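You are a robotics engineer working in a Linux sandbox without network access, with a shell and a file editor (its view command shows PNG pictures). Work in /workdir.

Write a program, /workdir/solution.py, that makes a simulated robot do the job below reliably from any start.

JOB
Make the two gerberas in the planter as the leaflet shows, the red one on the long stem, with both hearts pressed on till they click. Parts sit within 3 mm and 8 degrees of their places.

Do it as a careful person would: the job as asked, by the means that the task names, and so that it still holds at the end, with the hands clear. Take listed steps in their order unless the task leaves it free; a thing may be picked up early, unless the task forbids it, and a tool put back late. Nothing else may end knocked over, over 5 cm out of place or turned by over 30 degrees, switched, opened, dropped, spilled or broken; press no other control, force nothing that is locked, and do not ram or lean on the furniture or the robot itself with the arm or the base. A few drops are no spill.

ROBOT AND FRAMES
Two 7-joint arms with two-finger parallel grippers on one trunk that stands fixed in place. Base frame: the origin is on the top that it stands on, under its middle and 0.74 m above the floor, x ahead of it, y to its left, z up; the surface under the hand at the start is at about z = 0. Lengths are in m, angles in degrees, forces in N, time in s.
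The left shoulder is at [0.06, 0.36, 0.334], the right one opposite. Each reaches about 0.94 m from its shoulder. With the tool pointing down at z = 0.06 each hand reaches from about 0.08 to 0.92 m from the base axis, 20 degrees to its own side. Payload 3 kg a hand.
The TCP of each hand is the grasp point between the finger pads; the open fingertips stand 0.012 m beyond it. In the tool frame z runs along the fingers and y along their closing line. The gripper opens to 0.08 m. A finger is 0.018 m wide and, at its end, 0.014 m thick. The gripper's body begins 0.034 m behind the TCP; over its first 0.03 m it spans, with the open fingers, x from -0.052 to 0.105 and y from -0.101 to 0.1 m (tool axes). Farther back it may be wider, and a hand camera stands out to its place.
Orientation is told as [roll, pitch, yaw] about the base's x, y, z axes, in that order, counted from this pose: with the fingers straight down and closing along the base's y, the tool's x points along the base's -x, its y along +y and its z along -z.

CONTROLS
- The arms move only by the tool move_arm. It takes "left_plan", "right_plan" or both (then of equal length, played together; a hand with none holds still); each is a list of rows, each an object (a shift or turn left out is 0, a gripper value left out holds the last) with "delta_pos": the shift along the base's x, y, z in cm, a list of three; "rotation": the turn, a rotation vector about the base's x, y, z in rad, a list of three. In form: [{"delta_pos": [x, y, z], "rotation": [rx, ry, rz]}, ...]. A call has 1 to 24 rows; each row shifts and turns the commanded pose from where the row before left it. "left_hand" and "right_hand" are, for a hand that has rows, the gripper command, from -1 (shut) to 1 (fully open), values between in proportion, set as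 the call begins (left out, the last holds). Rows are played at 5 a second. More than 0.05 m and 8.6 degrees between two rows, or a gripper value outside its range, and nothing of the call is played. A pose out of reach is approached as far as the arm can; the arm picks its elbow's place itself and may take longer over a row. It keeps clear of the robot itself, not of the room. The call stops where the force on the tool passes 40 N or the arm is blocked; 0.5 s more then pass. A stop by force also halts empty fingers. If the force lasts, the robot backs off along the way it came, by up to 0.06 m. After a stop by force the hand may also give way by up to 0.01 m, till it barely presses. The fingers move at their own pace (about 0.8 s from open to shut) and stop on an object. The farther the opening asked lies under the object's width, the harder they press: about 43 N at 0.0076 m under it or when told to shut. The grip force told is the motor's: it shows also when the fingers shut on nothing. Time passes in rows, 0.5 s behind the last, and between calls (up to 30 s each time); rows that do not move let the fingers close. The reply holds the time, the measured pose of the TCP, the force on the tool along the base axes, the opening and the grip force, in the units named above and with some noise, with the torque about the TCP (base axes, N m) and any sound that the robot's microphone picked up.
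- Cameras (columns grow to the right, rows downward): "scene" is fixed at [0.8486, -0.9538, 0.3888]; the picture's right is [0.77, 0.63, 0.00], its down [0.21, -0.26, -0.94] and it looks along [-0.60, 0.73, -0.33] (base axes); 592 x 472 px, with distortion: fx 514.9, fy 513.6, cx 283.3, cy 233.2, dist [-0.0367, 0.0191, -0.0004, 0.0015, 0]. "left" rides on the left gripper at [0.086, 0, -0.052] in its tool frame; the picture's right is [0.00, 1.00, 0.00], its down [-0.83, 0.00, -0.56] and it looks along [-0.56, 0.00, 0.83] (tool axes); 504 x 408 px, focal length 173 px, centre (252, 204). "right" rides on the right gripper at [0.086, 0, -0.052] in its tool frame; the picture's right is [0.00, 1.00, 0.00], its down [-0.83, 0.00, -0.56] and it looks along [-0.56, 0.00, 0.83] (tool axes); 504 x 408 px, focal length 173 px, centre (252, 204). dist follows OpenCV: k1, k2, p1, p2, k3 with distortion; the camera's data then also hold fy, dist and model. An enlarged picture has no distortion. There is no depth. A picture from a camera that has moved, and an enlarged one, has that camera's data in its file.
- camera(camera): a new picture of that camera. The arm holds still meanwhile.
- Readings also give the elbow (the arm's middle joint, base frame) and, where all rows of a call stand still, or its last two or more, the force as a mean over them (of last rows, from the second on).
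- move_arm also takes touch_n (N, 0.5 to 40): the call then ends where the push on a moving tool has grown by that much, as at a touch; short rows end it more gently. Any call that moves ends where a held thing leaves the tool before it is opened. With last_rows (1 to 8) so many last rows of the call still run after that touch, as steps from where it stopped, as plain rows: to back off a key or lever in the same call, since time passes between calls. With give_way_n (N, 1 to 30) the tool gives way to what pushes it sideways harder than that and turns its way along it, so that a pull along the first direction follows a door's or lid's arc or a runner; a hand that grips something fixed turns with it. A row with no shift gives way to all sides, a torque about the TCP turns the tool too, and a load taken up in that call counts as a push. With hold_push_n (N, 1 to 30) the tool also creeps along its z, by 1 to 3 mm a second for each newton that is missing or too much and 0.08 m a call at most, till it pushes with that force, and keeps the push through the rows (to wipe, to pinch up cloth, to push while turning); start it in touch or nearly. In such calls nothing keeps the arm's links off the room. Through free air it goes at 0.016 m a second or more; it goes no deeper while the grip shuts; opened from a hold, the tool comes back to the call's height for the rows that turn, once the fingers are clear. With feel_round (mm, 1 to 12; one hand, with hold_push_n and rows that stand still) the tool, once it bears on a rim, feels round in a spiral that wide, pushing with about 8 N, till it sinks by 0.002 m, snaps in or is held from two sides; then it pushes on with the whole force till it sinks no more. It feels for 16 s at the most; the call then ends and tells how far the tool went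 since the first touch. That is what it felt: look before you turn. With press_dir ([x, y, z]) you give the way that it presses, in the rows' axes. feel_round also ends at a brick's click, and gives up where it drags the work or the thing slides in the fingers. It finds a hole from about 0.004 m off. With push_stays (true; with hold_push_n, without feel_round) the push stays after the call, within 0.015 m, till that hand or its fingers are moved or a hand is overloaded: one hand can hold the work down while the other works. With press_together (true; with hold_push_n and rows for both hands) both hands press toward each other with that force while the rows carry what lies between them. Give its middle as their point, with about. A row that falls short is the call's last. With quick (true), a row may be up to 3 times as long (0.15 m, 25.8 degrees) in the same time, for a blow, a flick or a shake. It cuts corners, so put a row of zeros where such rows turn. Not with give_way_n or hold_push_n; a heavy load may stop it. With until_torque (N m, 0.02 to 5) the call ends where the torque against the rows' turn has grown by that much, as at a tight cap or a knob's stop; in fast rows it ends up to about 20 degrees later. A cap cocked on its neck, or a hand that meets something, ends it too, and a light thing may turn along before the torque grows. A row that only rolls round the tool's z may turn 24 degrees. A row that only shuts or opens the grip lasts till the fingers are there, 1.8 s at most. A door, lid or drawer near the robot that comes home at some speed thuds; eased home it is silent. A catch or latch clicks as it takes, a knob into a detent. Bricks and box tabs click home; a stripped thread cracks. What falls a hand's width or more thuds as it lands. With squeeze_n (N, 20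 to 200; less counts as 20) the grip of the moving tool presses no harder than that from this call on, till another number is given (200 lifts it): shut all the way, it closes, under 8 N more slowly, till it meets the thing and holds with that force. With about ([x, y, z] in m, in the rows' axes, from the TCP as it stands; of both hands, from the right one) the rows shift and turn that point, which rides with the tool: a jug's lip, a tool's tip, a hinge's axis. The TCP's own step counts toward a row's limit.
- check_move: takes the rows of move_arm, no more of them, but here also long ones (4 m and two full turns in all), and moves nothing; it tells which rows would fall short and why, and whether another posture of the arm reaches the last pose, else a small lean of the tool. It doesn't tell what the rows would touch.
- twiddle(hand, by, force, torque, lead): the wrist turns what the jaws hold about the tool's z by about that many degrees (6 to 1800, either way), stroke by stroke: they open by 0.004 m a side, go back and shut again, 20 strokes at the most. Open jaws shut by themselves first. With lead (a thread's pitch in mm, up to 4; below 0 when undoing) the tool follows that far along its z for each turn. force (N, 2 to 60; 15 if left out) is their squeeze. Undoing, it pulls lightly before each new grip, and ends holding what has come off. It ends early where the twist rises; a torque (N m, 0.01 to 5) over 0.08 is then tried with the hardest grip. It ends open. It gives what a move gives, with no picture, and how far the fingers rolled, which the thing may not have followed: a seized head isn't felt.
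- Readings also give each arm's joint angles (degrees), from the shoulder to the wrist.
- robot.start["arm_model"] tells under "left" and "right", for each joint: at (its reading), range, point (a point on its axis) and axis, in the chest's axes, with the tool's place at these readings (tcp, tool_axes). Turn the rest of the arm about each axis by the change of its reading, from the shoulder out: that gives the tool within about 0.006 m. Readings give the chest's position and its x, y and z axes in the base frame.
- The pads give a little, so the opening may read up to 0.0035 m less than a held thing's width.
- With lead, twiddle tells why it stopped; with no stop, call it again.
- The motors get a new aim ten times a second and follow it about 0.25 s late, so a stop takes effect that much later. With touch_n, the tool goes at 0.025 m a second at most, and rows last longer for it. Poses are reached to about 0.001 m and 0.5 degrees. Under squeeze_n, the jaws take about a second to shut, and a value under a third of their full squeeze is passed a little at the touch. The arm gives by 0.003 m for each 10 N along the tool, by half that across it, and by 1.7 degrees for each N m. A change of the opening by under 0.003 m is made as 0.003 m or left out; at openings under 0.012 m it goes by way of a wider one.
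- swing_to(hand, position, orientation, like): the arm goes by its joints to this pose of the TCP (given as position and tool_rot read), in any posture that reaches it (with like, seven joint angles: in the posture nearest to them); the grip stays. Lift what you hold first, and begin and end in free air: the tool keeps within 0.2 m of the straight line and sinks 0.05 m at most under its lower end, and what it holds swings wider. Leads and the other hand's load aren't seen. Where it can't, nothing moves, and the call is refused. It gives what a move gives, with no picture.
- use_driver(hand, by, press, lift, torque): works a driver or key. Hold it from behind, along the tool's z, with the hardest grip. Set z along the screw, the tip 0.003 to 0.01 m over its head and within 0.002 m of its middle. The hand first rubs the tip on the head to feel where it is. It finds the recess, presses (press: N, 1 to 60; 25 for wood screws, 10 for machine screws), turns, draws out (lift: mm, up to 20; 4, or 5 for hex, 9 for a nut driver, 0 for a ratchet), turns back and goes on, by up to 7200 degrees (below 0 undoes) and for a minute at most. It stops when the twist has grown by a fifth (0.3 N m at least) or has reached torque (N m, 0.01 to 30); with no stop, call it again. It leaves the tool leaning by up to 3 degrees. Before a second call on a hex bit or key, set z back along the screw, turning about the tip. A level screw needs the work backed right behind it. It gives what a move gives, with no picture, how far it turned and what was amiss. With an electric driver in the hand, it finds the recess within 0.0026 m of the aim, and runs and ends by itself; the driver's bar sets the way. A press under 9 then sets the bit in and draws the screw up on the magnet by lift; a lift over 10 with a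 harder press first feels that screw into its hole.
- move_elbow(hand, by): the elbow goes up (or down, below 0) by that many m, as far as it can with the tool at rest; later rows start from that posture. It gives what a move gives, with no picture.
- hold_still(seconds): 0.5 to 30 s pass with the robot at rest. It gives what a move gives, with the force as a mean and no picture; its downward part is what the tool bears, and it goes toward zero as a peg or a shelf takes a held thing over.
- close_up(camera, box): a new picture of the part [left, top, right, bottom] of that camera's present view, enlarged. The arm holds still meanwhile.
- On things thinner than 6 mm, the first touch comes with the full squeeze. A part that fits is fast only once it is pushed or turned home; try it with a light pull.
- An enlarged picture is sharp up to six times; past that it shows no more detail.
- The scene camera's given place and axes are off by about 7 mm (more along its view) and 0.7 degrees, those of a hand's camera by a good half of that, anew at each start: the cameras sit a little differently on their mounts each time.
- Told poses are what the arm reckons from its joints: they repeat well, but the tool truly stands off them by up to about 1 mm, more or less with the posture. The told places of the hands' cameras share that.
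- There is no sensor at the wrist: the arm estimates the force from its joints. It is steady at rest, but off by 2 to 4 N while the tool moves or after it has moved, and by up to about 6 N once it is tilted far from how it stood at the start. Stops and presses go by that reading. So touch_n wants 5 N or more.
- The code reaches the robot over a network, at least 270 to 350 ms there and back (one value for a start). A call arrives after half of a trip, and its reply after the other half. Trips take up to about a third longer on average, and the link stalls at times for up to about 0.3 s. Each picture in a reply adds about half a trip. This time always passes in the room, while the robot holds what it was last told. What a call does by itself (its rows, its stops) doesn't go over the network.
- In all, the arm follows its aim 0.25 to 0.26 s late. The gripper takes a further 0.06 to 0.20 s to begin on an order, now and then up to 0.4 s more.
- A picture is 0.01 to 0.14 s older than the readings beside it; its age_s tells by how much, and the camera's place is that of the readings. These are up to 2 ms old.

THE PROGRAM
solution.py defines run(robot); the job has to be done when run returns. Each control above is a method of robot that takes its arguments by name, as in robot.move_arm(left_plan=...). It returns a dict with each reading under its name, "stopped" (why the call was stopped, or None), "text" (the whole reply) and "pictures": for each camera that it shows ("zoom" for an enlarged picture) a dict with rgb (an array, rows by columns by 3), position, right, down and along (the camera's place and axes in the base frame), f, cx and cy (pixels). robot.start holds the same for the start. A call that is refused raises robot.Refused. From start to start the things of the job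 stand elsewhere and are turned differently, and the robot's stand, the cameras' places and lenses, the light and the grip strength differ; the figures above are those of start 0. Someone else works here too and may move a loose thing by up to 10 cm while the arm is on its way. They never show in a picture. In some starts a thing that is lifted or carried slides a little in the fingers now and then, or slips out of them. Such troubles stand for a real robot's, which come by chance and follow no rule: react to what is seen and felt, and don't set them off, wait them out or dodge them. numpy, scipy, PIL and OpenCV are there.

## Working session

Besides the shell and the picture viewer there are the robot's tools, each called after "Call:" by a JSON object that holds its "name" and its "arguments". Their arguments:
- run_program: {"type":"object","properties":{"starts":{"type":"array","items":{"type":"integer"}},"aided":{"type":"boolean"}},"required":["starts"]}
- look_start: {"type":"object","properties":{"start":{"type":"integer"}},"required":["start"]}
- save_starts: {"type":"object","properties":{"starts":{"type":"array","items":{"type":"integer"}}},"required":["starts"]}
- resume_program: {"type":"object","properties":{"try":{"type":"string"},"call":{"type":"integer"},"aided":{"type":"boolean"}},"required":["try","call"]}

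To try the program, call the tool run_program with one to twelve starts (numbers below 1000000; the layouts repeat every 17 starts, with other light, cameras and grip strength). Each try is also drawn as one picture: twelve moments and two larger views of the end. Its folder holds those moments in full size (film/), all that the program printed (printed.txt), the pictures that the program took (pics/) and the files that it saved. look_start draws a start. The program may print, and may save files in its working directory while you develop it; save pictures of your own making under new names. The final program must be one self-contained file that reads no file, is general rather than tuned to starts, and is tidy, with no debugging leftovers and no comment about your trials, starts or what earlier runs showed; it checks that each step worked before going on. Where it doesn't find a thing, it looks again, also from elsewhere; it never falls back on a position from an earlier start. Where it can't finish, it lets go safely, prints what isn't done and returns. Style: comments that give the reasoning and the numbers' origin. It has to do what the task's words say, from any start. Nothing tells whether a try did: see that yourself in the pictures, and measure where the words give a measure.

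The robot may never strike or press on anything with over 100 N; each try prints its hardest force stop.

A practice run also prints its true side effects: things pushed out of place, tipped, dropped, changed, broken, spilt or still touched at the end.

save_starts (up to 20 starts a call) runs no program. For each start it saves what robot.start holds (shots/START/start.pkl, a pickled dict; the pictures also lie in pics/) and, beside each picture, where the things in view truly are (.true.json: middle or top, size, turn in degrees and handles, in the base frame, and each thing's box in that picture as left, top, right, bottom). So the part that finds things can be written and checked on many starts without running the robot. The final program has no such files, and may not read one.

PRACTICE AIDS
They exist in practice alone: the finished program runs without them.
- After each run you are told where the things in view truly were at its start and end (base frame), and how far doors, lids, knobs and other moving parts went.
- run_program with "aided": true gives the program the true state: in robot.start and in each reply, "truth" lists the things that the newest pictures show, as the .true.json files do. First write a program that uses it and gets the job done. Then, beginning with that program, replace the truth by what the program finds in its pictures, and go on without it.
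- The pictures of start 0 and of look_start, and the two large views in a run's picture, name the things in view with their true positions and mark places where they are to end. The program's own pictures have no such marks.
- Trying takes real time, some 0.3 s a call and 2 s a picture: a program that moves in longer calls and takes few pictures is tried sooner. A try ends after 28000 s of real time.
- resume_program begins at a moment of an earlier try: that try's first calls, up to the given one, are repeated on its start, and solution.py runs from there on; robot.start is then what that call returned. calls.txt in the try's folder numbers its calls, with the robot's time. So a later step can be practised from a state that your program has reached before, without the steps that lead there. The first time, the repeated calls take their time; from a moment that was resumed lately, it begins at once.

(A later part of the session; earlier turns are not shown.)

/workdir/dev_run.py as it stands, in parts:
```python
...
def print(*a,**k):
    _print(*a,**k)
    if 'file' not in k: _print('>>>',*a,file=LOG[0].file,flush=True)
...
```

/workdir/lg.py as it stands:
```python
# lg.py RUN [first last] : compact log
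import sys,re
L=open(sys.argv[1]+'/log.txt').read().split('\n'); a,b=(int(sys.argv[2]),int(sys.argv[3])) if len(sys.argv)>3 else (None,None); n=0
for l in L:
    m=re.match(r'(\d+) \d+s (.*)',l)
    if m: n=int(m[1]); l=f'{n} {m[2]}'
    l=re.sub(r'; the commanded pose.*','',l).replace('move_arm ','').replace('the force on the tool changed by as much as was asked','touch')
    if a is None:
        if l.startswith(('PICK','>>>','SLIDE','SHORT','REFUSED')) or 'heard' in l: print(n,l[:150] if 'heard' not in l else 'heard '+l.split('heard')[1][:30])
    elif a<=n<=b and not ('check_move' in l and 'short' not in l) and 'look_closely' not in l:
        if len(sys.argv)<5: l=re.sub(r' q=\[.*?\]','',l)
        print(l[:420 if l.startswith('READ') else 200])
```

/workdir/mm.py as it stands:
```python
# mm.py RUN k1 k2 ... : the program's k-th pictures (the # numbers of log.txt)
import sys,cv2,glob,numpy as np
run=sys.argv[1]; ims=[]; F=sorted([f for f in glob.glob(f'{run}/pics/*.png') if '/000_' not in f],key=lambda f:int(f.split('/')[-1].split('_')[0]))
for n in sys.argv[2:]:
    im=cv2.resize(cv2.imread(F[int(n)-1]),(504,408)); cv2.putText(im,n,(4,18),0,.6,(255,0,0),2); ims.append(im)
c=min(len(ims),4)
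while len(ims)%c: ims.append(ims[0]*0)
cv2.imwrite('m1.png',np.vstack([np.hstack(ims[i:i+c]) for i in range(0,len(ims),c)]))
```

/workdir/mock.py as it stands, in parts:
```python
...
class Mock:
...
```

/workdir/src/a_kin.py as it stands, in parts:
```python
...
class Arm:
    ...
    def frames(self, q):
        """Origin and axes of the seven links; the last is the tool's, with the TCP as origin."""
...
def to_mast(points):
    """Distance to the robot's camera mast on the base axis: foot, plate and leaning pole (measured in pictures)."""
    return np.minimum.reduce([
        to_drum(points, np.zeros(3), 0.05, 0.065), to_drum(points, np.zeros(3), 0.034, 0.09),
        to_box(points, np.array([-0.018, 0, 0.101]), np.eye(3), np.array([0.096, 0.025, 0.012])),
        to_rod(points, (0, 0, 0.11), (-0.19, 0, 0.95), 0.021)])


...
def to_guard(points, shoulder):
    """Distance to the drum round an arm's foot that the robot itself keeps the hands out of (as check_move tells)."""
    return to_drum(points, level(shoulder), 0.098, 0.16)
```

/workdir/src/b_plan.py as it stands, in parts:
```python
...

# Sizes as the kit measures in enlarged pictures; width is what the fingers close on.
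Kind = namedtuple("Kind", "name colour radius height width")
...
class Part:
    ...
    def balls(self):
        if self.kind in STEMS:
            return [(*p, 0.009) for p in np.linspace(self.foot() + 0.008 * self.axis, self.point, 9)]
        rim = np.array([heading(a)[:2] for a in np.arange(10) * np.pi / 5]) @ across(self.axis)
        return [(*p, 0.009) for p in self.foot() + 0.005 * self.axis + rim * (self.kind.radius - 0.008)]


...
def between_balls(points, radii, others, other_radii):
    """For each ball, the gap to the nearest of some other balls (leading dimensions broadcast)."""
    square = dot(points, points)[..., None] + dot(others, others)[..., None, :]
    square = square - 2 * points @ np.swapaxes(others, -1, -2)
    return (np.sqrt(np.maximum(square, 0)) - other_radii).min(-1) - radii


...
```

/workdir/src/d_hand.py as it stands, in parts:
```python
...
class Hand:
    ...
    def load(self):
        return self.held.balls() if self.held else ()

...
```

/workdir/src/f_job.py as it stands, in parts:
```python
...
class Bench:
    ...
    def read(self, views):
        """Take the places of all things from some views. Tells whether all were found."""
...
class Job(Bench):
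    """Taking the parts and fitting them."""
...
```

```bash
cd /workdir; for s in 103 107 108; do echo == $s; python3 lg.py runs/026_start$s | cut -c1-110; done; grep -h "sits" runs/026*/log.txt | grep sight | awk '{printf "%s ",$2}'
```

```text
== 103
60 PICK short stem [ 0.437 -0.12   0.131] left worth 0.019 (0, 0, True)
83 SLIDE [0.  0.  0.6] [ 0.3 -0.3 -0. ]
90 SLIDE [ 0.  -0.1 -0.1] [ 0.  -0.3  0. ]
92 SHORT short stem -0.8 calls 2 off [ 0. -1.]
96 PICK long stem [ 0.366 -0.048  0.166] left worth 0.020 (0, 0, True)
112 SLIDE [-0.  -0.2  1.1] [ 0.2 -0.   0. ]
122 SLIDE [ 0. -0. -0.] [ 0.1 -0.   0. ]
124 SHORT long stem -0.8 calls 2 off [-0.1 -0.2]
128 PICK sepal ring [ 0.316 -0.346  0.011] left worth 0.020 (0, 0, True)
151 SLIDE [0. 0. 0.] [0. 0. 0.]
156 SHORT sepal ring -0.3 calls 5 off [ 0.6 -1. ]
160 PICK sepal ring [ 0.059 -0.177  0.011] left worth 0.020 (0, 0, True)
182 SLIDE [0.  0.  0.2] [0. 0. 0.]
187 SHORT sepal ring 0.9 calls 5 off [ 0.2 -1.3]
191 PICK large yellow ring [ 0.506 -0.3    0.011] left worth 0.020 (0, 0, True)
214 SLIDE [-0.  0.  0.] [0. 0. 0.]
218 SHORT large yellow ring 0.2 calls 4 off [ 0.1 -0.2]
222 PICK large red ring [ 0.203 -0.013  0.011] left worth 0.020 (0, 0, True)
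245 SLIDE [0. 0. 0.] [0. 0. 0.]
247 SHORT large red ring 1.0 calls 2 off [ 0.2 -0.1]
251 PICK small yellow ring [0.198 0.156 0.011] left worth 0.018 (0.25, 0, True)
268 >>> the small yellow ring has slipped out of the fingers
273 >>> the small yellow ring is not on its seat
293 PICK small yellow ring [ 0.203 -0.05   0.011] left worth 0.019 (0, 0, True)
314 SLIDE [0.  0.  0.1] [0. 0. 0.]
318 SHORT small yellow ring 0.9 calls 4 off [-0.1 -0.6]
322 PICK small red ring [ 0.524 -0.165  0.011] left worth 0.020 (0, 0, True)
343 SLIDE [ 0.  0. -0.] [0. 0. 0.]
346 SHORT small red ring 1.8 calls 3 off [-0.  -0.2]
350 PICK heart [ 0.41  -0.375  0.014] left worth 0.018 (0.25, 0, True)
375 SLIDE [ 0.1 -0.  -0.2] [0. 0. 0.]
377 SHORT heart 2.8 calls 2 off [ 0.5 -0.7]
380 heard ': 'snap'}
385 PICK heart [ 0.09  -0.058  0.014] left worth 0.010 (0.5, 0, True)
408 SLIDE [-0.  0.  0.] [0. 0. 0.]
411 SHORT heart 2.7 calls 3 off [-0.1 -0.8]
413 heard ': 'snap'}
420 >>> Both gerberas are made.
== 107
60 PICK short stem [ 0.388 -0.184  0.131] left worth 0.019 (0, 0, True)
82 SLIDE [-0.  -0.1 -0.5] [-0.3  0.4  0. ]
83 REFUSED swing_to it found no way there; nothing moved left [ 0.244 -0.333  0.204] [76. 37. -1. 84.  0. 59. 
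94 SLIDE [0.  0.1 0. ] [-0.1  0.1  0. ]
98 SHORT short stem -0.6 calls 4 off [ 0.2 -0.5]
102 PICK long stem [ 0.349 -0.091  0.166] left worth 0.020 (0, 0, True)
120 SLIDE [-0.   0.1  0. ] [-0.3  0.4 -0. ]
130 SLIDE [ 0. -0.  0.] [ 0. -0. -0.]
133 SHORT long stem -0.1 calls 3 off [0.2 0.1]
137 PICK sepal ring [ 0.344 -0.384  0.011] left worth 0.020 (0, 0, True)
148 >>> the sepal ring has slipped out of the fingers
167 PICK sepal ring [ 0.346 -0.388  0.011] left worth 0.019 (0, 0, True)
168 REFUSED swing_to it found no way there; nothing moved left [ 0.503 -0.066  0.603] [ 45.  17.  -2.  56.  -0
195 SLIDE [0. 0. 0.] [0. 0. 0.]
198 SHORT sepal ring 0.0 calls 3 off [ 0.9 -1. ]
202 PICK sepal ring [ 0.062 -0.227  0.011] left worth 0.014 (-0.35, 0.021, False)
205 REFUSED swing_to it found no way there; nothing moved left [ 0.056 -0.168  0.169] [ 57.   9.  32. 144.   5
207 REFUSED swing_to it found no way there; nothing moved left [ 0.051 -0.188  0.113] [ 69.  20.  19. 140.  -5
221 >>> the left hand did not get there: stopped in row 2 (left hand): the arm was blocked (arm near the robot
225 >>> the left hand did not get there: stopped in row 2 (left hand): the arm was blocked (arm near the robot
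229 >>> the left hand did not get there: stopped in row 2 (left hand): the arm was blocked (arm near the robot
233 >>> the left hand did not get there: stopped in row 2 (left hand): the arm was blocked (arm near the robot
237 >>> the left hand did not get there: stopped in row 3 (left hand): the arm was blocked (arm near the robot
241 >>> the left hand did not get there: stopped in row 3 (left hand): the arm was blocked (forearm on the rob
242 >>> the left arm's swing was stopped: stopped (left hand): the arm was blocked
243 REFUSED swing_to it found no way there; nothing moved left [ 0.11  -0.12   0.173] [106.   1. -17. 152.  33
254 >>> the left hand did not get there: out of reach
254 PICK sepal ring [ 0.106 -0.119  0.011] left worth 0.020 (0, 0, True)
267 >>> the sepal ring has slipped out of the fingers
272 >>> the sepal ring is not on its seat
290 PICK sepal ring [ 0.126 -0.219  0.011] left worth 0.012 (0.25, -0.021, False)
303 >>> the sepal ring is not between the fingers as it should be
323 PICK sepal ring [ 0.122 -0.214  0.011] left worth 0.014 (0, 0.021, False)
340 >>> the sepal ring is not between the fingers as it should be
341 REFUSED swing_to it found no way there; nothing moved left [ 0.418 -0.058  0.573] [ 49.  -4.   0.  89.   0
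362 PICK sepal ring [ 0.116 -0.208  0.011] left worth 0.013 (0.25, -0.021, False)
374 >>> the sepal ring is not between the fingers as it should be
395 PICK sepal ring [ 0.112 -0.204  0.011] left worth 0.015 (0, 0.021, False)
397 REFUSED swing_to it found no way there; nothing moved left [ 0.447 -0.053  0.584] [ 49.   3.  -2.  77.  -0
414 >>> the sepal ring is not between the fingers as it should be
414 >>> the sepal ring could not be fitted
416 REFUSED swing_to it found no way there; nothing moved left [0.417 0.012 0.603] [ 45.   4.   0.  70.  -1. 1
420 >>> Not done: the yellow flower lacks its large yellow ring, small yellow ring, heart; the red flower lack
== 108
61 PICK heart [0.119 0.227 0.014] right worth 0.004 (0.25, -0.021, False)
71 >>> the right hand did not get there: out of reach
92 PICK heart [0.118 0.228 0.014] right worth 0.001 (0, -0.021, False)
99 >>> the right hand has no room there
99 PICK heart [0.118 0.228 0.014] right worth -0.003 (-0.35, 0.021, False)
121 PICK short stem [0.408 0.213 0.131] right worth 0.020 (0, 0, True)
138 SLIDE [0.  0.2 0.3] [ 0.2  0.1 -0. ]
148 SLIDE [-0.  0.  0.] [-0. -0. -0.]
150 SHORT short stem 0.1 calls 2 off [0.2 0.2]
154 PICK long stem [0.379 0.31  0.166] right worth 0.020 (0, 0, True)
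172 SLIDE [ 0.   0.3 -1.6] [ 0.5 -0.   0. ]
184 SLIDE [-0.  0.  0.] [0. 0. 0.]
189 SHORT long stem 1.2 calls 5 off [0.3 0.4]
193 PICK sepal ring [0.43  0.078 0.011] right worth 0.020 (0, 0, True)
220 SLIDE [ 0.  0. -0.] [0. 0. 0.]
223 SHORT sepal ring -1.0 calls 3 off [0.2 0. ]
227 PICK sepal ring [ 0.245 -0.045  0.011] right worth 0.020 (0, 0, True)
249 SLIDE [-0. -0.  0.] [0. 0. 0.]
252 SHORT sepal ring 0.9 calls 3 off [0.2 0. ]
256 PICK large yellow ring [ 0.405 -0.017  0.011] right worth 0.020 (0, 0, True)
280 SLIDE [ 0. -0.  0.] [0. 0. 0.]
283 SHORT large yellow ring 0.1 calls 3 off [0.1 1. ]
287 PICK large red ring [0.345 0.481 0.011] left worth 0.018 (0.25, 0, True)
314 SLIDE [ 0. -0. -0.] [0. 0. 0.]
316 SHORT large red ring -0.4 calls 2 off [-0.  -0.4]
320 PICK small yellow ring [0.271 0.213 0.011] right worth 0.019 (0, 0, True)
347 SLIDE [-0.  0.  0.] [0. 0. 0.]
350 SHORT small yellow ring -0.3 calls 3 off [0.7 1. ]
354 PICK small red ring [ 0.353 -0.176  0.011] right worth 0.020 (0, 0, True)
361 >>> the small red ring is not where it was
381 PICK small red ring [ 0.272 -0.187  0.011] left worth 0.018 (0.25, 0, True)
395 >>> the small red ring has slipped out of the fingers
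414 PICK small red ring [ 0.273 -0.191  0.011] left worth 0.018 (0.25, 0, True)
432 >>> the small red ring has slipped out of the fingers
437 >>> the small red ring is not on its seat
457 PICK small red ring [ 0.107 -0.195  0.011] left worth 0.018 (0.25, 0, True)
481 SLIDE [ 0.  -0.  -0.2] [0. 0. 0.]
483 SHORT small red ring -0.0 calls 2 off [ 0.7 -0.7]
487 PICK heart [ 0.201 -0.25   0.014] left worth 0.020 (0, 0, True)
507 SLIDE [ 0.   0.  -0.1] [0. 0. 0.]
512 SHORT heart 2.2 calls 5 off [ 0.2 -0.4]
514 heard ': 'snap'}
519 PICK heart [0.242 0.322 0.014] right worth 0.019 (0, 0, True)
551 SLIDE [ 0.  -0.  -0.3] [0. 0. 0.]
554 SHORT heart 2.5 calls 3 off [0.1 1.3]
556 heard ': 'snap'}
564 >>> Both gerberas are made.
0.70 0.73 0.54 0.76 0.53 0.71 0.52 0.75 0.57 0.74 0.73 0.52 0.49 0.66 0.54 0.67 0.22 0.92 0.25 0.55 0.65 0.91 0.52 0.64 0.85 0.54 0.82 0.89 0.53 0.71 0.53 0.62 0.59 0.62 0.64 0.77 0.53 0.58 0.77 0.55 0.58 0.70 0.21 0.97 0.25 0.81 
```

View /workdir/runs/026_start107/film.png

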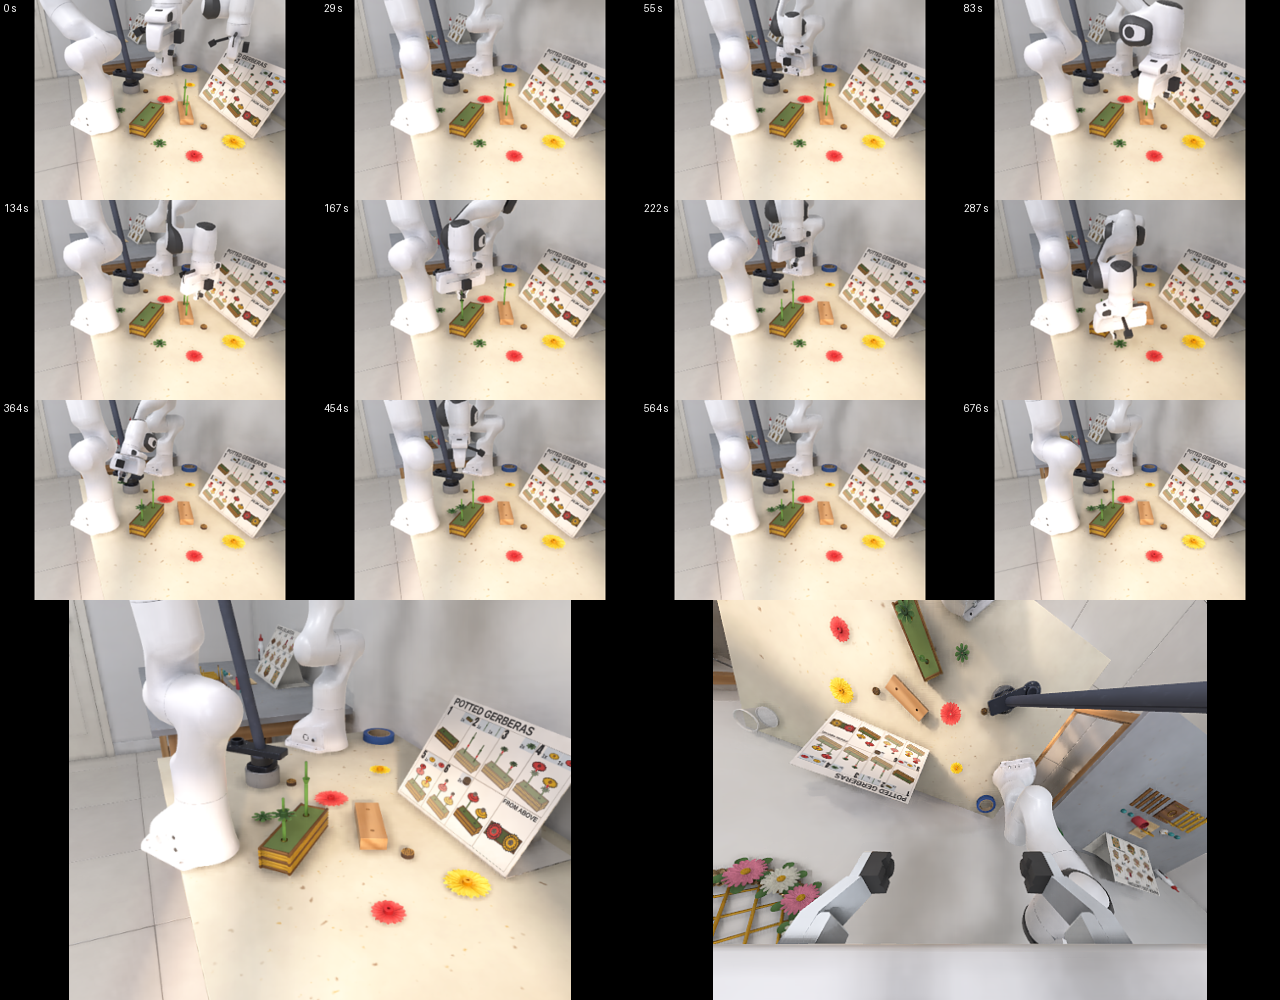

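```bash
cd /workdir; python3 lg.py runs/026_start107 202 256 q | cut -c1-185 | sed 's/{.stops so.*//' | awk 'NR<32 || NR>44'; grep -n "^2[0-9][0-9] .*check_move" runs/026_start107/log.txt | cut -c1-260 | head -8
```

```text
202 close_up left look_at<sits<place #82  
   sight 0.52 [ 0.3 -0.1  0. ] sits
   sight 0.64 [ 0.3 -0.1 -0. ] sits
PICK sepal ring [ 0.062 -0.227  0.011] left worth 0.014 (-0.35, 0.021, False)
203 left grip<pick<pick t=333.2 [0.2409,-0.3292,0.2166] [0.1,0.1,-34.8] F[-1.4,-0.3,0.4] w=0.0751 q=[48,42,37,83,-27,64,54]  
204 swing_to left swing<follow<travel t=335.6 [0.3311,-0.1997,0.2511] [6.1,1.5,-52.7] F[0.0,-1.2,-1.2] w=0.0751 q=[48,20,19,105,-14,60,21] dq=0.5  
205 swing_to left swing<follow<travel t=337.4 [0.3947,-0.0384,0.3001] [0.2,0.0,-63.1] F[-0.7,-0.1,-0.4] w=0.0751 q=[44,-3,6,127,0,56,-13] dq=5.5  
REFUSED swing_to it found no way there; nothing moved left [ 0.056 -0.168  0.169] [ 57.   9.  32. 144.   5.   9. -21.]
207 left trace<swing<follow t=344.8 [0.0557,-0.1673,0.1692] [-0.3,-19.9,-105.1] F[-1.4,0.4,-0.7] w=0.0751 q=[31,14,54,144,-22,10,-1]  
REFUSED swing_to it found no way there; nothing moved left [ 0.051 -0.188  0.113] [ 69.  20.  19. 140.  -5.   2. -13.]
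209 left trace<swing<follow t=351.0 [0.0508,-0.1884,0.1135] [0.0,-20.2,-105.2] F[-1.4,-0.2,0.1] w=0.0751 q=[53,23,30,137,-39,5,12]  
211 close_up left look_at<measure<pick #83  
   sight 0.75 [ 0.6 -0.8  0. ] measure
212 left go<pick<pick t=355.4 [0.0448,-0.2115,0.0469] [0.0,-20.1,-104.7] F[-1.3,0.5,0.2] w=0.0751 q=[70,34,14,129,-45,-1,20]  
213 left go<pick<pick t=357.4 [0.0428,-0.2214,0.0194] [0.0,-20.1,-104.8] F[-0.5,-0.6,0.7] w=0.0751 q=[74,39,10,125,-45,-3,21]  
214 close_up left look_at<sighted<pick #84  
   sight 0.50 [ 0.4 -2.1 -0. ] sighted
215 left grip<pick<pick t=359.6 [0.0428,-0.2213,0.0196] [0.0,-20.1,-104.8] F[-0.5,-0.7,0.8] w=0.0171 q=[74,39,10,125,-45,-3,21]  
216 close_up left look_at<sighted<pick #85  
   sight 0.43 [-0.3 -1.6  0. ] sighted
217 left go<pick<pick t=361.8 [0.0509,-0.1887,0.1131] [0.0,-20.1,-104.7] F[-2.1,0.0,-1.3] w=0.0171 q=[54,23,30,137,-38,5,13]  
218 swing_to left swing<follow<travel t=364.2 [0.0809,-0.2102,0.1663] [5.0,-28.9,-109.1] F[-2.6,-0.2,-0.8] w=0.0171 q=[53,18,29,140,-26,-3,-2] dq=0.8  
219 swing_to left swing<follow<travel t=365.6 [0.1072,-0.1169,0.1095] [0.1,-20.0,-100.3] F[-1.8,-0.2,0.0] w=0.0171 q=[52,14,28,152,-7,-4,-15] dq=0.5  
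221 left go<lay_down<advance t=368.4 [0.1071,-0.117,0.0741] [0.1,-20.1,-100.2] F[-1.4,0.2,0.0] w=0.0171 q=[62,21,18,151,-6,-9,-15] stopped in row 2 (left hand): the arm was blocked (arm
>>> the left hand did not get there: stopped in row 2 (left hand): the arm was blocked (arm near the robot's body)
222 swing_to left swing<follow<travel t=370.6 [0.12,-0.1047,0.079] [-1.1,-18.2,-98.4] F[-0.5,-0.3,-0.2] w=0.0171 q=[55,19,23,152,-8,-6,-15] dq=1.3  
223 swing_to left swing<follow<travel t=371.7 [0.1067,-0.1178,0.1094] [-0.1,-19.8,-100.0] F[-2.1,0.9,-1.0] w=0.0171 q=[52,14,28,152,-7,-3,-14] dq=0.9  
225 left go<lay_down<advance t=374.7 [0.1072,-0.1168,0.069] [0.2,-20.2,-100.2] F[-1.0,-0.8,-0.6] w=0.0171 q=[64,22,17,151,-7,-10,-15] stopped in row 2 (left hand): the arm was blocked (
>>> the left hand did not get there: stopped in row 2 (left hand): the arm was blocked (arm near the robot's body)
226 swing_to left swing<follow<travel t=376.9 [0.1209,-0.1023,0.074] [-1.3,-17.9,-97.7] F[-1.4,-1.9,0.0] w=0.0171 q=[56,19,22,152,-8,-6,-14] dq=1.3  
227 swing_to left swing<follow<travel t=378.1 [0.1074,-0.1172,0.1093] [-0.2,-19.8,-99.8] F[-1.5,0.2,-0.9] w=0.0171 q=[52,14,28,152,-8,-3,-13] dq=1.6  
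>>> the left hand did not get there: stopped in row 3 (left hand): the arm was blocked (forearm on the robot's body)
242 swing_to left swing<follow<travel t=404.5 [0.1091,-0.12,0.0432] [0.4,-20.8,-100.0] F[-0.9,0.3,-0.2] w=0.0171 q=[68,27,11,149,-10,-15,-12] dq=14.0 stopped (left hand): the arm was bl
>>> the left arm's swing was stopped: stopped (left hand): the arm was blocked
243 swing_to right swing<follow<rest t=406.9 [0.2888,-0.0867,0.7668] [0.0,-0.1,49.7] F[1.8,0.4,-0.6] w=0.0799 q=[48,-9,2,58,0,131,0] dq=2.5  {'the left forearm leant on something, up to
REFUSED swing_to it found no way there; nothing moved left [ 0.11  -0.12   0.173] [106.   1. -17. 152.  33.   8. -44.]
245 left trace<swing<follow t=414.1 [0.1096,-0.1201,0.1735] [0.5,-20.6,-100.0] F[-1.6,0.0,-1.5] w=0.0171 q=[20,3,65,152,19,7,-33]  {'the left forearm leant on something, up to 5 N': '',
246 swing_to left swing<follow<travel t=416.7 [0.0824,-0.1361,0.1451] [2.6,-10.8,179.2] F[0.0,0.5,0.2] w=0.0171 q=[50,11,35,139,9,30,-104] dq=0.6  
247 swing_to left swing<follow<travel t=419.4 [0.1055,-0.1185,0.1088] [0.0,-20.3,100.3] F[-0.6,0.5,0.6] w=0.0171 q=[76,20,8,126,-1,55,-174] dq=3.3  
249 left go<lay_down<advance t=423.6 [0.1055,-0.1197,0.0297] [-0.1,-19.9,99.9] F[0.3,1.2,0.5] w=0.0171 q=[76,30,8,124,-4,45,-173]  
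250 left push<lay_down<advance t=425.9 [0.1055,-0.1196,0.0196] [-0.1,-19.9,99.9] F[0.4,1.0,1.1] w=0.0171 q=[76,32,8,124,-5,44,-173] stopped in row 7 (left hand): touch
251 left go<lay_down<advance t=426.9 [0.1054,-0.1197,0.0196] [-0.1,-19.9,99.9] F[0.3,0.7,0.8] w=0.0171 q=[76,32,8,124,-5,44,-173]  
252 left grip<let_go<lay_down t=428.3 [0.1054,-0.1197,0.0195] [-0.1,-19.9,99.9] F[0.3,0.9,0.3] w=0.0311 q=[76,32,8,124,-5,44,-173]  
253 left go<lay_down<advance t=429.7 [0.1104,-0.1471,0.0972] [-0.1,-19.8,99.9] F[0.4,0.1,0.0] w=0.0311 q=[74,25,10,120,-4,55,-173]  {'left hand out of reach, approached as far as the ar
254 left go<lay_down<advance t=430.7 [0.1104,-0.1471,0.097] [-0.1,-19.9,99.9] F[0.4,0.2,0.1] w=0.0311 q=[74,25,10,120,-4,55,-173]  {'left hand out of reach, approached as far as the arm
>>> the left hand did not get there: out of reach
PICK sepal ring [ 0.106 -0.119  0.011] left worth 0.020 (0, 0, True)
255 left grip<pick<pick t=432.6 [0.1104,-0.1472,0.097] [-0.1,-19.9,99.9] F[0.4,0.1,0.3] w=0.034 q=[74,25,10,120,-4,55,-173]  
256 swing_to left swing<follow<travel t=434.5 [0.1057,-0.119,0.1169] [0.2,0.3,99.8] F[-1.2,-0.5,-1.0] w=0.034 q=[86,11,-2,141,1,27,-176] dq=1.8  
265:206 415s check_move left trace<swing<follow  
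268:208 421s check_move left trace<swing<follow  
270:210 424s check_move left can_go<approach<pick  
283:220 441s check_move left can_go<approach<lay_down  
288:224 448s check_move left can_go<approach<lay_down  
293:228 455s check_move left can_go<approach<lay_down  
298:232 463s check_move left can_go<approach<lay_down  
303:236 470s check_move left can_go<approach<lay_down  
```

```bash
cd /workdir; python3 lg.py runs/026_start107 291 303 | cut -c1-150; python3 lg.py runs/026_start108 61 72 q | cut -c1-170; grep "^7[01] " runs/026_start108/log.txt | cut -c150-600;  grep "^9[0-9] .*check_move" runs/026_start108/log.txt | cut -c1-400
```

```text
291 left grip<pick<pick t=479.8 [0.3329,0.1302,0.7665] [-0.1,0.0,-40.0] F[-1.0,-0.3,-1.0] w=0.0745  {'stops so far': 7}
292 swing_to left swing<follow<travel t=482.2 [0.4125,0.0371,0.5779] [7.0,9.1,-1.3] F[-0.7,-0.6,-1.1] w=0.0745 dq=3.5  {'stops so far': 7}
293 swing_to left swing<follow<travel t=484.2 [0.4054,0.0154,0.3503] [22.4,4.9,37.3] F[-0.9,-0.1,0.8] w=0.0745 dq=5.1  {'stops so far': 7}
294 swing_to left swing<follow<travel t=486.2 [0.1689,-0.1755,0.2414] [0.2,14.2,25.1] F[-2.0,0.0,0.8] w=0.0745 dq=0.3  {'stops so far': 7}
295 swing_to left swing<follow<travel t=487.7 [0.1405,-0.1898,0.1159] [0.0,14.3,25.1] F[-0.9,-0.8,-0.9] w=0.0745 dq=0.2  {'stops so far': 7}
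297 close_up left look_at<measure<pick #105  
   sight 0.60 [2.4 1.3 0. ] measure
298 left go<pick<pick t=492.0 [0.1269,-0.1949,0.0473] [-0.1,14.3,25.0] F[-1.4,-0.6,0.2] w=0.0745  {'stops so far': 7}
299 left go<pick<pick t=494.0 [0.1202,-0.1988,0.0196] [-0.2,14.3,25.0] F[-0.8,-0.9,1.5] w=0.0745  {'stops so far': 7}
300 left go<settle<pick t=495.0 [0.1199,-0.1981,0.0192] [-0.3,14.3,25.0] F[-0.8,-1.8,2.0] w=0.0747  {'stops so far': 7}
301 close_up left look_at<sighted<pick #106  
   sight 0.17 [-5.9  5.6  0. ] sighted
302 left grip<pick<pick t=496.5 [0.1198,-0.198,0.0192] [-0.3,14.3,25.0] F[-0.9,-1.5,2.1] w=0.0747  {'stops so far': 7}
303 left go<pick<pick t=498.1 [0.1415,-0.1865,0.1144] [-0.1,14.3,25.1] F[-1.6,-1.3,-1.9] w=0.0745  {'stops so far': 7}
>>> the sepal ring is not between the fingers as it should be
61 close_up right look_at<calibrate<survey #32  
   sight 0.78 [-1.4  2.1  0. ] calibrate
READ True [('short ste', 0.407, 0.216), ('long stem', 0.377, 0.312), ('sepal rin', 0.431, 0.078), ('sepal rin', 0.245, -0.044), ('large yel', 0.405, -0.017), ('large red'
PICK heart [0.119 0.227 0.014] right worth 0.004 (0.25, -0.021, False)
62 right grip<pick<pick t=119.4 [0.4748,-0.03,0.161] [0.0,0.0,45.0] F[-0.1,-0.5,0.8] w=0.0801 q=[26,12,13,131,-4,37,-3]  
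63 swing_to right swing<follow<travel t=122.7 [0.3237,0.1187,0.1315] [-6.5,-0.1,147.2] F[-0.2,-1.3,-0.4] w=0.0801 q=[59,16,2,133,-2,24,-84] dq=2.2  
64 swing_to right swing<follow<travel t=125.7 [0.1301,0.1965,0.1135] [-0.1,14.4,-109.8] F[1.2,-1.4,0.1] w=0.0801 q=[97,20,-13,134,4,12,-168] dq=0.8  
66 close_up right look_at<measure<pick #33  
   sight 0.88 [-0.1  1.5  0. ] measure
67 right go<pick<pick t=130.5 [0.1358,0.2135,0.045] [-0.1,14.2,-110.4] F[0.4,-1.6,-0.3] w=0.0801 q=[92,32,-8,128,4,6,-168]  
68 right go<pick<pick t=132.4 [0.1381,0.219,0.0219] [-0.1,14.2,-110.4] F[0.2,-0.4,0.6] w=0.0801 q=[91,36,-7,126,4,4,-168]  {'right hand out of reach, approached as far as
69 right go<pick<pick t=133.5 [0.1381,0.219,0.0221] [-0.1,14.3,-110.4] F[0.0,-0.4,0.6] w=0.0801 q=[91,36,-7,126,4,4,-168]  {'right hand out of reach, approached as far as
70 right grip<pick<pick t=134.7 [0.1381,0.219,0.022] [-0.1,14.3,-110.4] F[0.1,-0.4,0.6] w=0.0801 q=[91,36,-7,126,4,4,-168]  
71 right go<pick<pick t=136.3 [0.1296,0.1959,0.1191] [0.1,14.3,-110.2] F[0.6,-1.1,-0.5] w=0.0801 q=[97,20,-13,135,2,13,-166]  
>>> the right hand did not get there: out of reach
72 swing_to right swing<follow<withdraw t=138.4 [0.2779,0.1481,0.2035] [-1.3,6.4,-127.2] F[0.8,-0.9,-0.2] w=0.0801 q=[72,8,-5,131,1,35,-166] dq=2.0  


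99 230s check_move right can_go<approach<pick  {'right hand would fall short': "row 3, 4 (row 3: the arm would meet the robot's body; short by 0.017 m and 0.0 degrees; no clear posture reaches the last pose from here; it does with the tool turned by [11.0, -10.0, 0.0] degrees about the base axes)"}
```

```bash
cd /workdir; cat > u1.py <<'EOF'
from mock import *
m=Mock(5); job=Job(m); L,R=job.hands
print(np.degrees(L.arm.low).round(),np.degrees(L.arm.high).round())
for h,q in [(L,[62,21,18,151,-6,-9,-15]),(L,[64,22,17,151,-7,-10,-15]),(L,[68,27,11,149,-10,-15,-12]),(L,[52,14,28,152,-7,-4,-15]),(L,[74,25,10,120,-4,55,-173]),(R,[91,36,-7,126,4,4,-168])]:
    q=np.radians(q)*h.arm.sign; b,r,k=h.arm.balls(q,.02); F=h.arm.frames(q)
    d=to_mast(b)-r; d[k<2]=1; i=d.argmin()
    print(np.degrees(q).round(),'tcp',F[6][0].round(3),'elbow',F[3][0].round(3),'wrist',F[4][0].round(3),'mast gap %.3f link %d'%(d[i],k[i]),b[i].round(3))
    own=between_balls(b[k>=5],r[k>=5],b[k<=1],r[k<=1]).min(); fo=between_balls(b[k==6],r[k==6],b[k==4],r[k==4]).min()
    g=np.minimum(to_guard(b,L.arm.shoulder),to_guard(b,R.arm.shoulder))-r
    print('    own %.3f hand-forearm %.3f guard %.3f'%(own,fo,g[k>=4].min()))
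EOF
python3 u1.py; grep -h "^68 \|^253 " runs/026_start108/log.txt runs/026_start107/log.txt | grep "out of reach" | sed 's/.*approached//' | cut -c1-300; grep -h "leant" runs/026_start107/log.txt | head -1 | sed 's/.*dq=//'; python3 mm.py runs/026_start107 105 106 83 84
```

```text
[-164.  -99. -164.    6. -164.  -33. -119.] [164.  99. 164. 174. 164. 179. 209.]
[-62.  21. -18. 151.   6.  -9.  15.] tcp [ 0.11  -0.113  0.069] elbow [0.125 0.183 0.601] wrist [0.112 0.037 0.237] mast gap 0.026 link 6 [ 0.127 -0.007  0.097]
    own 0.205 hand-forearm 0.033 guard 0.119
[-64.  22. -17. 151.   7. -10.  15.] tcp [ 0.099 -0.112  0.063] elbow [0.122 0.177 0.597] wrist [0.106 0.038 0.231] mast gap 0.019 link 6 [ 0.12  -0.007  0.091]
    own 0.205 hand-forearm 0.033 guard 0.118
[-68.  27. -11. 149.  10. -15.  12.] tcp [ 0.112 -0.117  0.04 ] elbow [0.126 0.154 0.579] wrist [0.118 0.038 0.204] mast gap 0.024 link 6 [ 0.044 -0.077  0.115]
    own 0.210 hand-forearm 0.033 guard 0.117
[-52.  14. -28. 152.   7.  -4.  15.] tcp [ 0.113 -0.121  0.114] elbow [0.12  0.22  0.623] wrist [0.115 0.033 0.278] mast gap 0.037 link 6 [ 0.131 -0.015  0.14 ]
    own 0.192 hand-forearm 0.033 guard 0.115
[-74.  25. -10. 120.   4.  55. 173.] tcp [ 0.112 -0.147  0.097] elbow [0.103 0.157 0.586] wrist [ 0.119 -0.133  0.321] mast gap 0.104 link 6 [ 0.109 -0.134  0.165]
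    own 0.342 hand-forearm 0.033 guard 0.008
[  91.   36.   -7.  126.    4.    4. -168.] tcp [0.135 0.222 0.025] elbow [ 0.066 -0.108  0.541] wrist [0.106 0.088 0.203] mast gap 0.032 link 4 [0.02  0.078 0.266]
    own 0.327 hand-forearm 0.033 guard 0.001
 as far as the arm can': "row 1 (row 1: the arm would meet the robot's body; short by 0.006 m and 0.0 degrees)"}
 as far as the arm can': "row 3 (row 3: the arm would meet the robot's body; short by 0.008 m and 0.0 degrees)", 'stops so far': 7}
241 481s move_arm left go<lay_down<advance t=402.4 [0.1101,-0.1178,0.039] [0.3,-20.2,-100.0] F[-2.2,-0.6,-0.3] w=0.0171 q=[69,27,11,149,-10,-14,-12] stopped in row 3 (left hand): the arm was blocked (forearm on the robot's body); the commanded pose is now the measured one {'the left forearm leant on something, up to 33 N': '', 'stops so far': 6, 'stopped in row 3 (left hand)': "the arm was blocked (forearm on the robot's body); the commanded pose is now the measured one"}
```

View /workdir/m1.png

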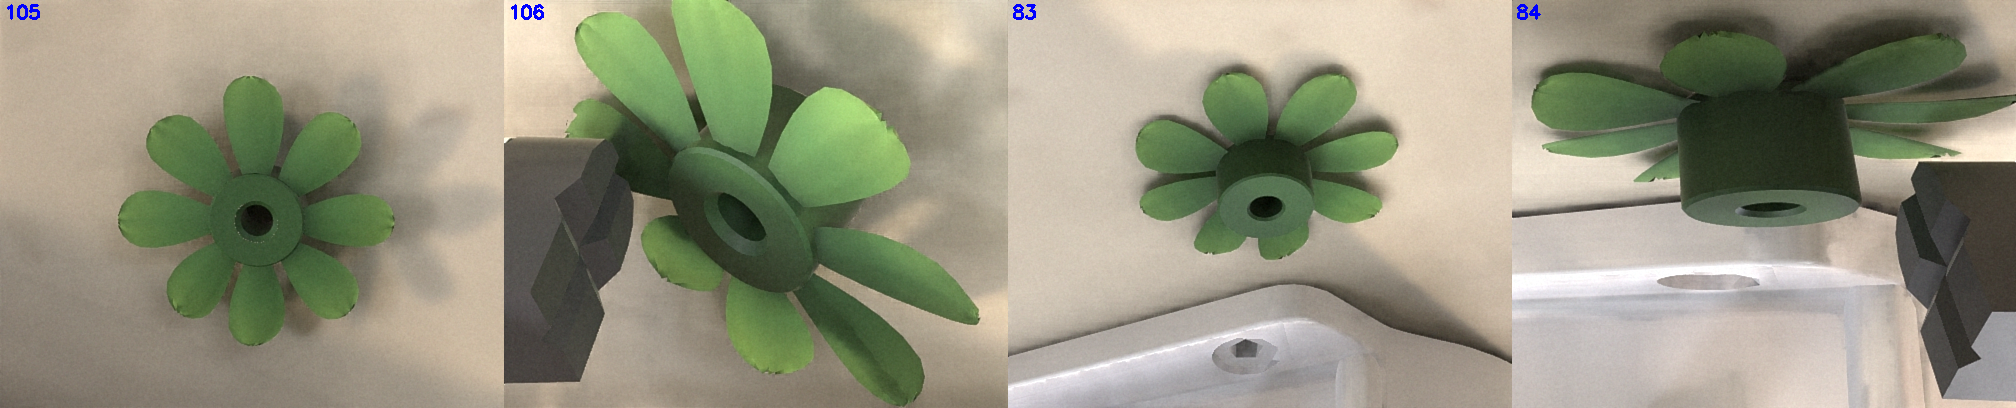

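```bash
cd /workdir; ls runs/026_start107/film runs/026_start107/pics | head -20; cat > u2.py <<'EOF'
from mock import *
import json,re
run=sys.argv[1]; m=Mock(5); job=Job(m); L,R=job.hands
j=json.load(open(run+'/pics/000_scene.json')); print({k:v for k,v in j.items() if k!='rgb'})
A_=np.column_stack([j['right'],j['down'],j['along']]); eye=np.array(j['position'])
def px(p):
    l=(p-eye)@A_; return l[...,:2]/l[...,2:]*j['f']+[j['cx'],j['cy']], j['f']/l[...,2]
ims=[]
for f,h,q in [('08_364s.png',L,[53,18,29,140,-26,-3,-2]),('07_287s.png',L,None),('04_134s.png',L,None),('05_167s.png',L,None)]:
    t=float(f[3:-5]); rows=[(abs(float(a)-t),eval(b)) for a,b in re.findall(r' left .* t=([\d.]+) .* q=(\[.*?\])',open(run+'/log.txt').read())]; print(min(rows)); q=min(rows)[1]
    im=cv2.resize(cv2.imread(run+'/film/'+f),None,fx=2.5,fy=2.5,interpolation=cv2.INTER_CUBIC); b,r,k=h.arm.balls(np.radians(q)*h.arm.sign,.02); P,s=px(b)
    for p,rr,kk in zip(P,r*s,k):
        if 0<=kk<=5: cv2.circle(im,tuple((p*2.5).astype(int).tolist()),int(rr*2.5),(0,0,255) if kk==4 else (255,0,0),1)
    ims.append(im[:760,250:1150])
cv2.imwrite('m1.png',np.hstack(ims[:2]))
EOF
python3 u2.py runs/026_start107
```

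```text
runs/026_start107/film:
00_0s.png
01_29s.png
02_55s.png
03_83s.png
04_134s.png
05_167s.png
06_222s.png
07_287s.png
08_364s.png
09_454s.png
10_564s.png
11_676s.png

runs/026_start107/pics:
000_left.json
000_left.png
000_right.json
000_right.png
000_scene.json
{'position': [0.617, -1.0525, 0.5664], 'right': [0.9127, 0.4086, 0.0], 'down': [0.1858, -0.4151, -0.8906], 'along': [-0.3639, 0.8129, -0.4548], 'f': 536.8, 'cx': 283.3, 'cy': 233.2, 'fy': 535.5, 'dist': [-0.0367, 0.0191, -0.0004, 0.0015, 0], 'model': 'radial', 'age_s': 0.029}
(0.19999999999998863, [53, 18, 29, 140, -26, -3, -2])
(0.19999999999998863, [68, 76, 4, 37, -5, 67, -160])
(0.30000000000001137, [56, 36, 0, 94, 0, 50, 31])
(0.4000000000000057, [47, 46, 37, 85, -31, 59, 56])
```

View /workdir/m1.png

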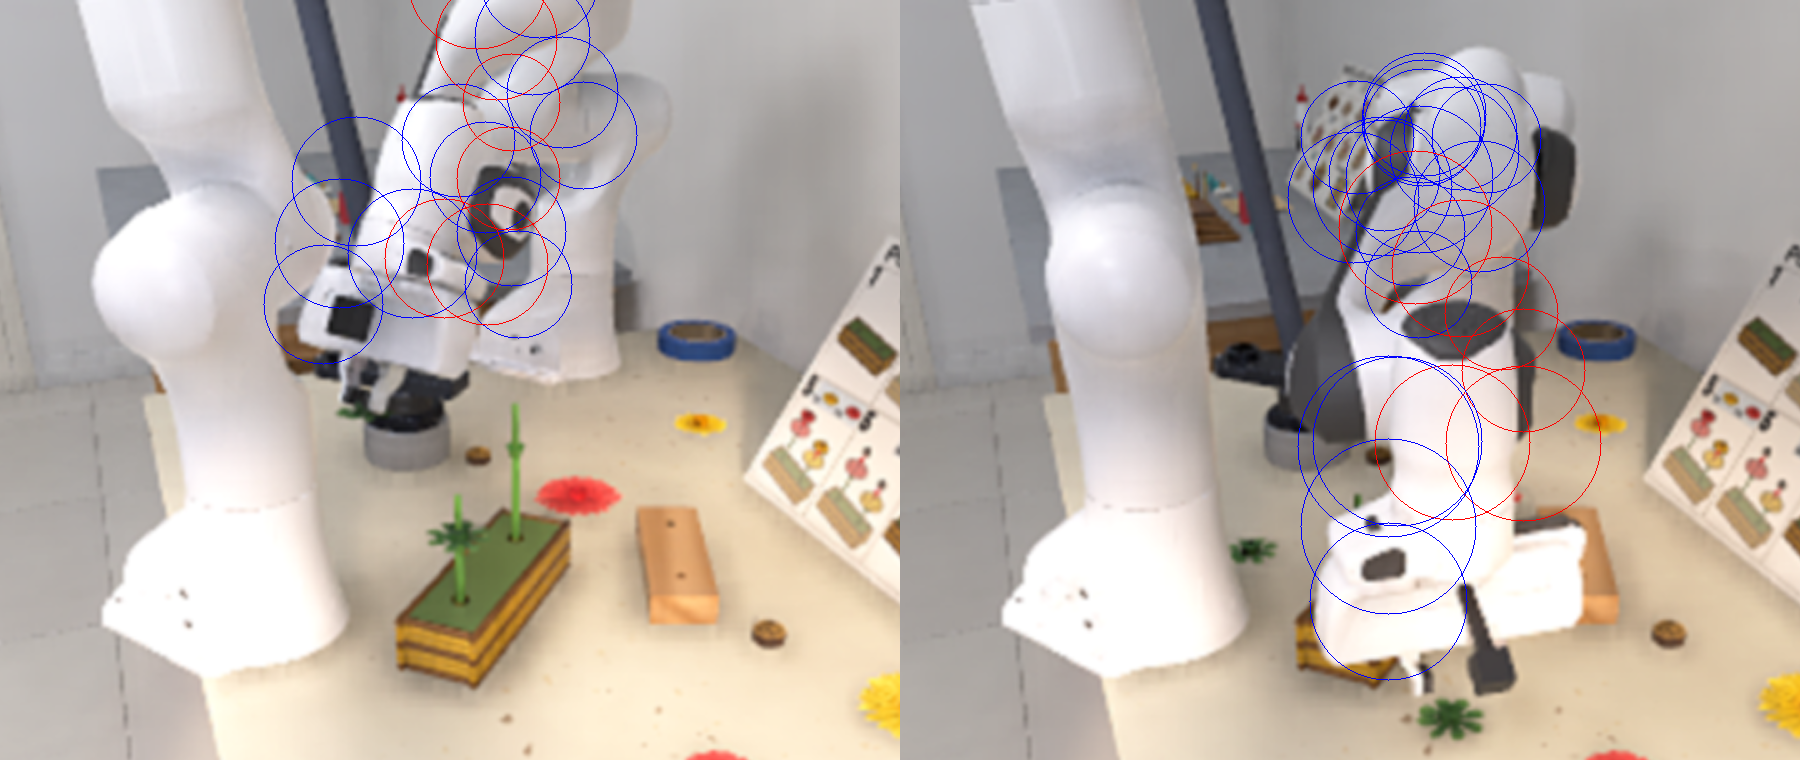

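```bash
cd /workdir; cat > u2.py <<'EOF'
from mock import *
ims=[]
for s in map(int,sys.argv[1:]):
    m=Mock(s); job=Job(m); j=m.start['pictures']['scene']
    A_=np.column_stack([j['right'],j['down'],j['along']]); eye=np.array(j['position'])
    im=cv2.resize(np.ascontiguousarray(j['rgb'][...,::-1]),None,fx=1.7,fy=1.7,interpolation=cv2.INTER_CUBIC)
    for h in job.hands:
        b,r,k=h.arm.balls(h.q,.08); l=(b-eye)@A_; P=l[:,:2]/l[:,2:]*j['f']+[j['cx'],j['cy']]
        for p,rr,kk in zip(P,r*j['f']/l[:,2],k):
            if kk<=4: cv2.circle(im,tuple((p*1.7).astype(int).tolist()),int(rr*1.7),[(255,0,0),(0,160,0),(255,0,255),(0,200,200),(0,0,255)][kk],1)
        p=(h.arm.shoulder-eye)@A_; cv2.putText(im,h.name,tuple(((p[:2]/p[2]*j['f']+[j['cx'],j['cy']])*1.7).astype(int).tolist()),0,.8,(0,0,0),2)
    ims.append(im[:520])
cv2.imwrite('m1.png',np.vstack([np.hstack(ims[:2]),np.hstack(ims[2:4])]))
EOF
python3 u2.py 0 6 9 16
```

```text
(no output)
```

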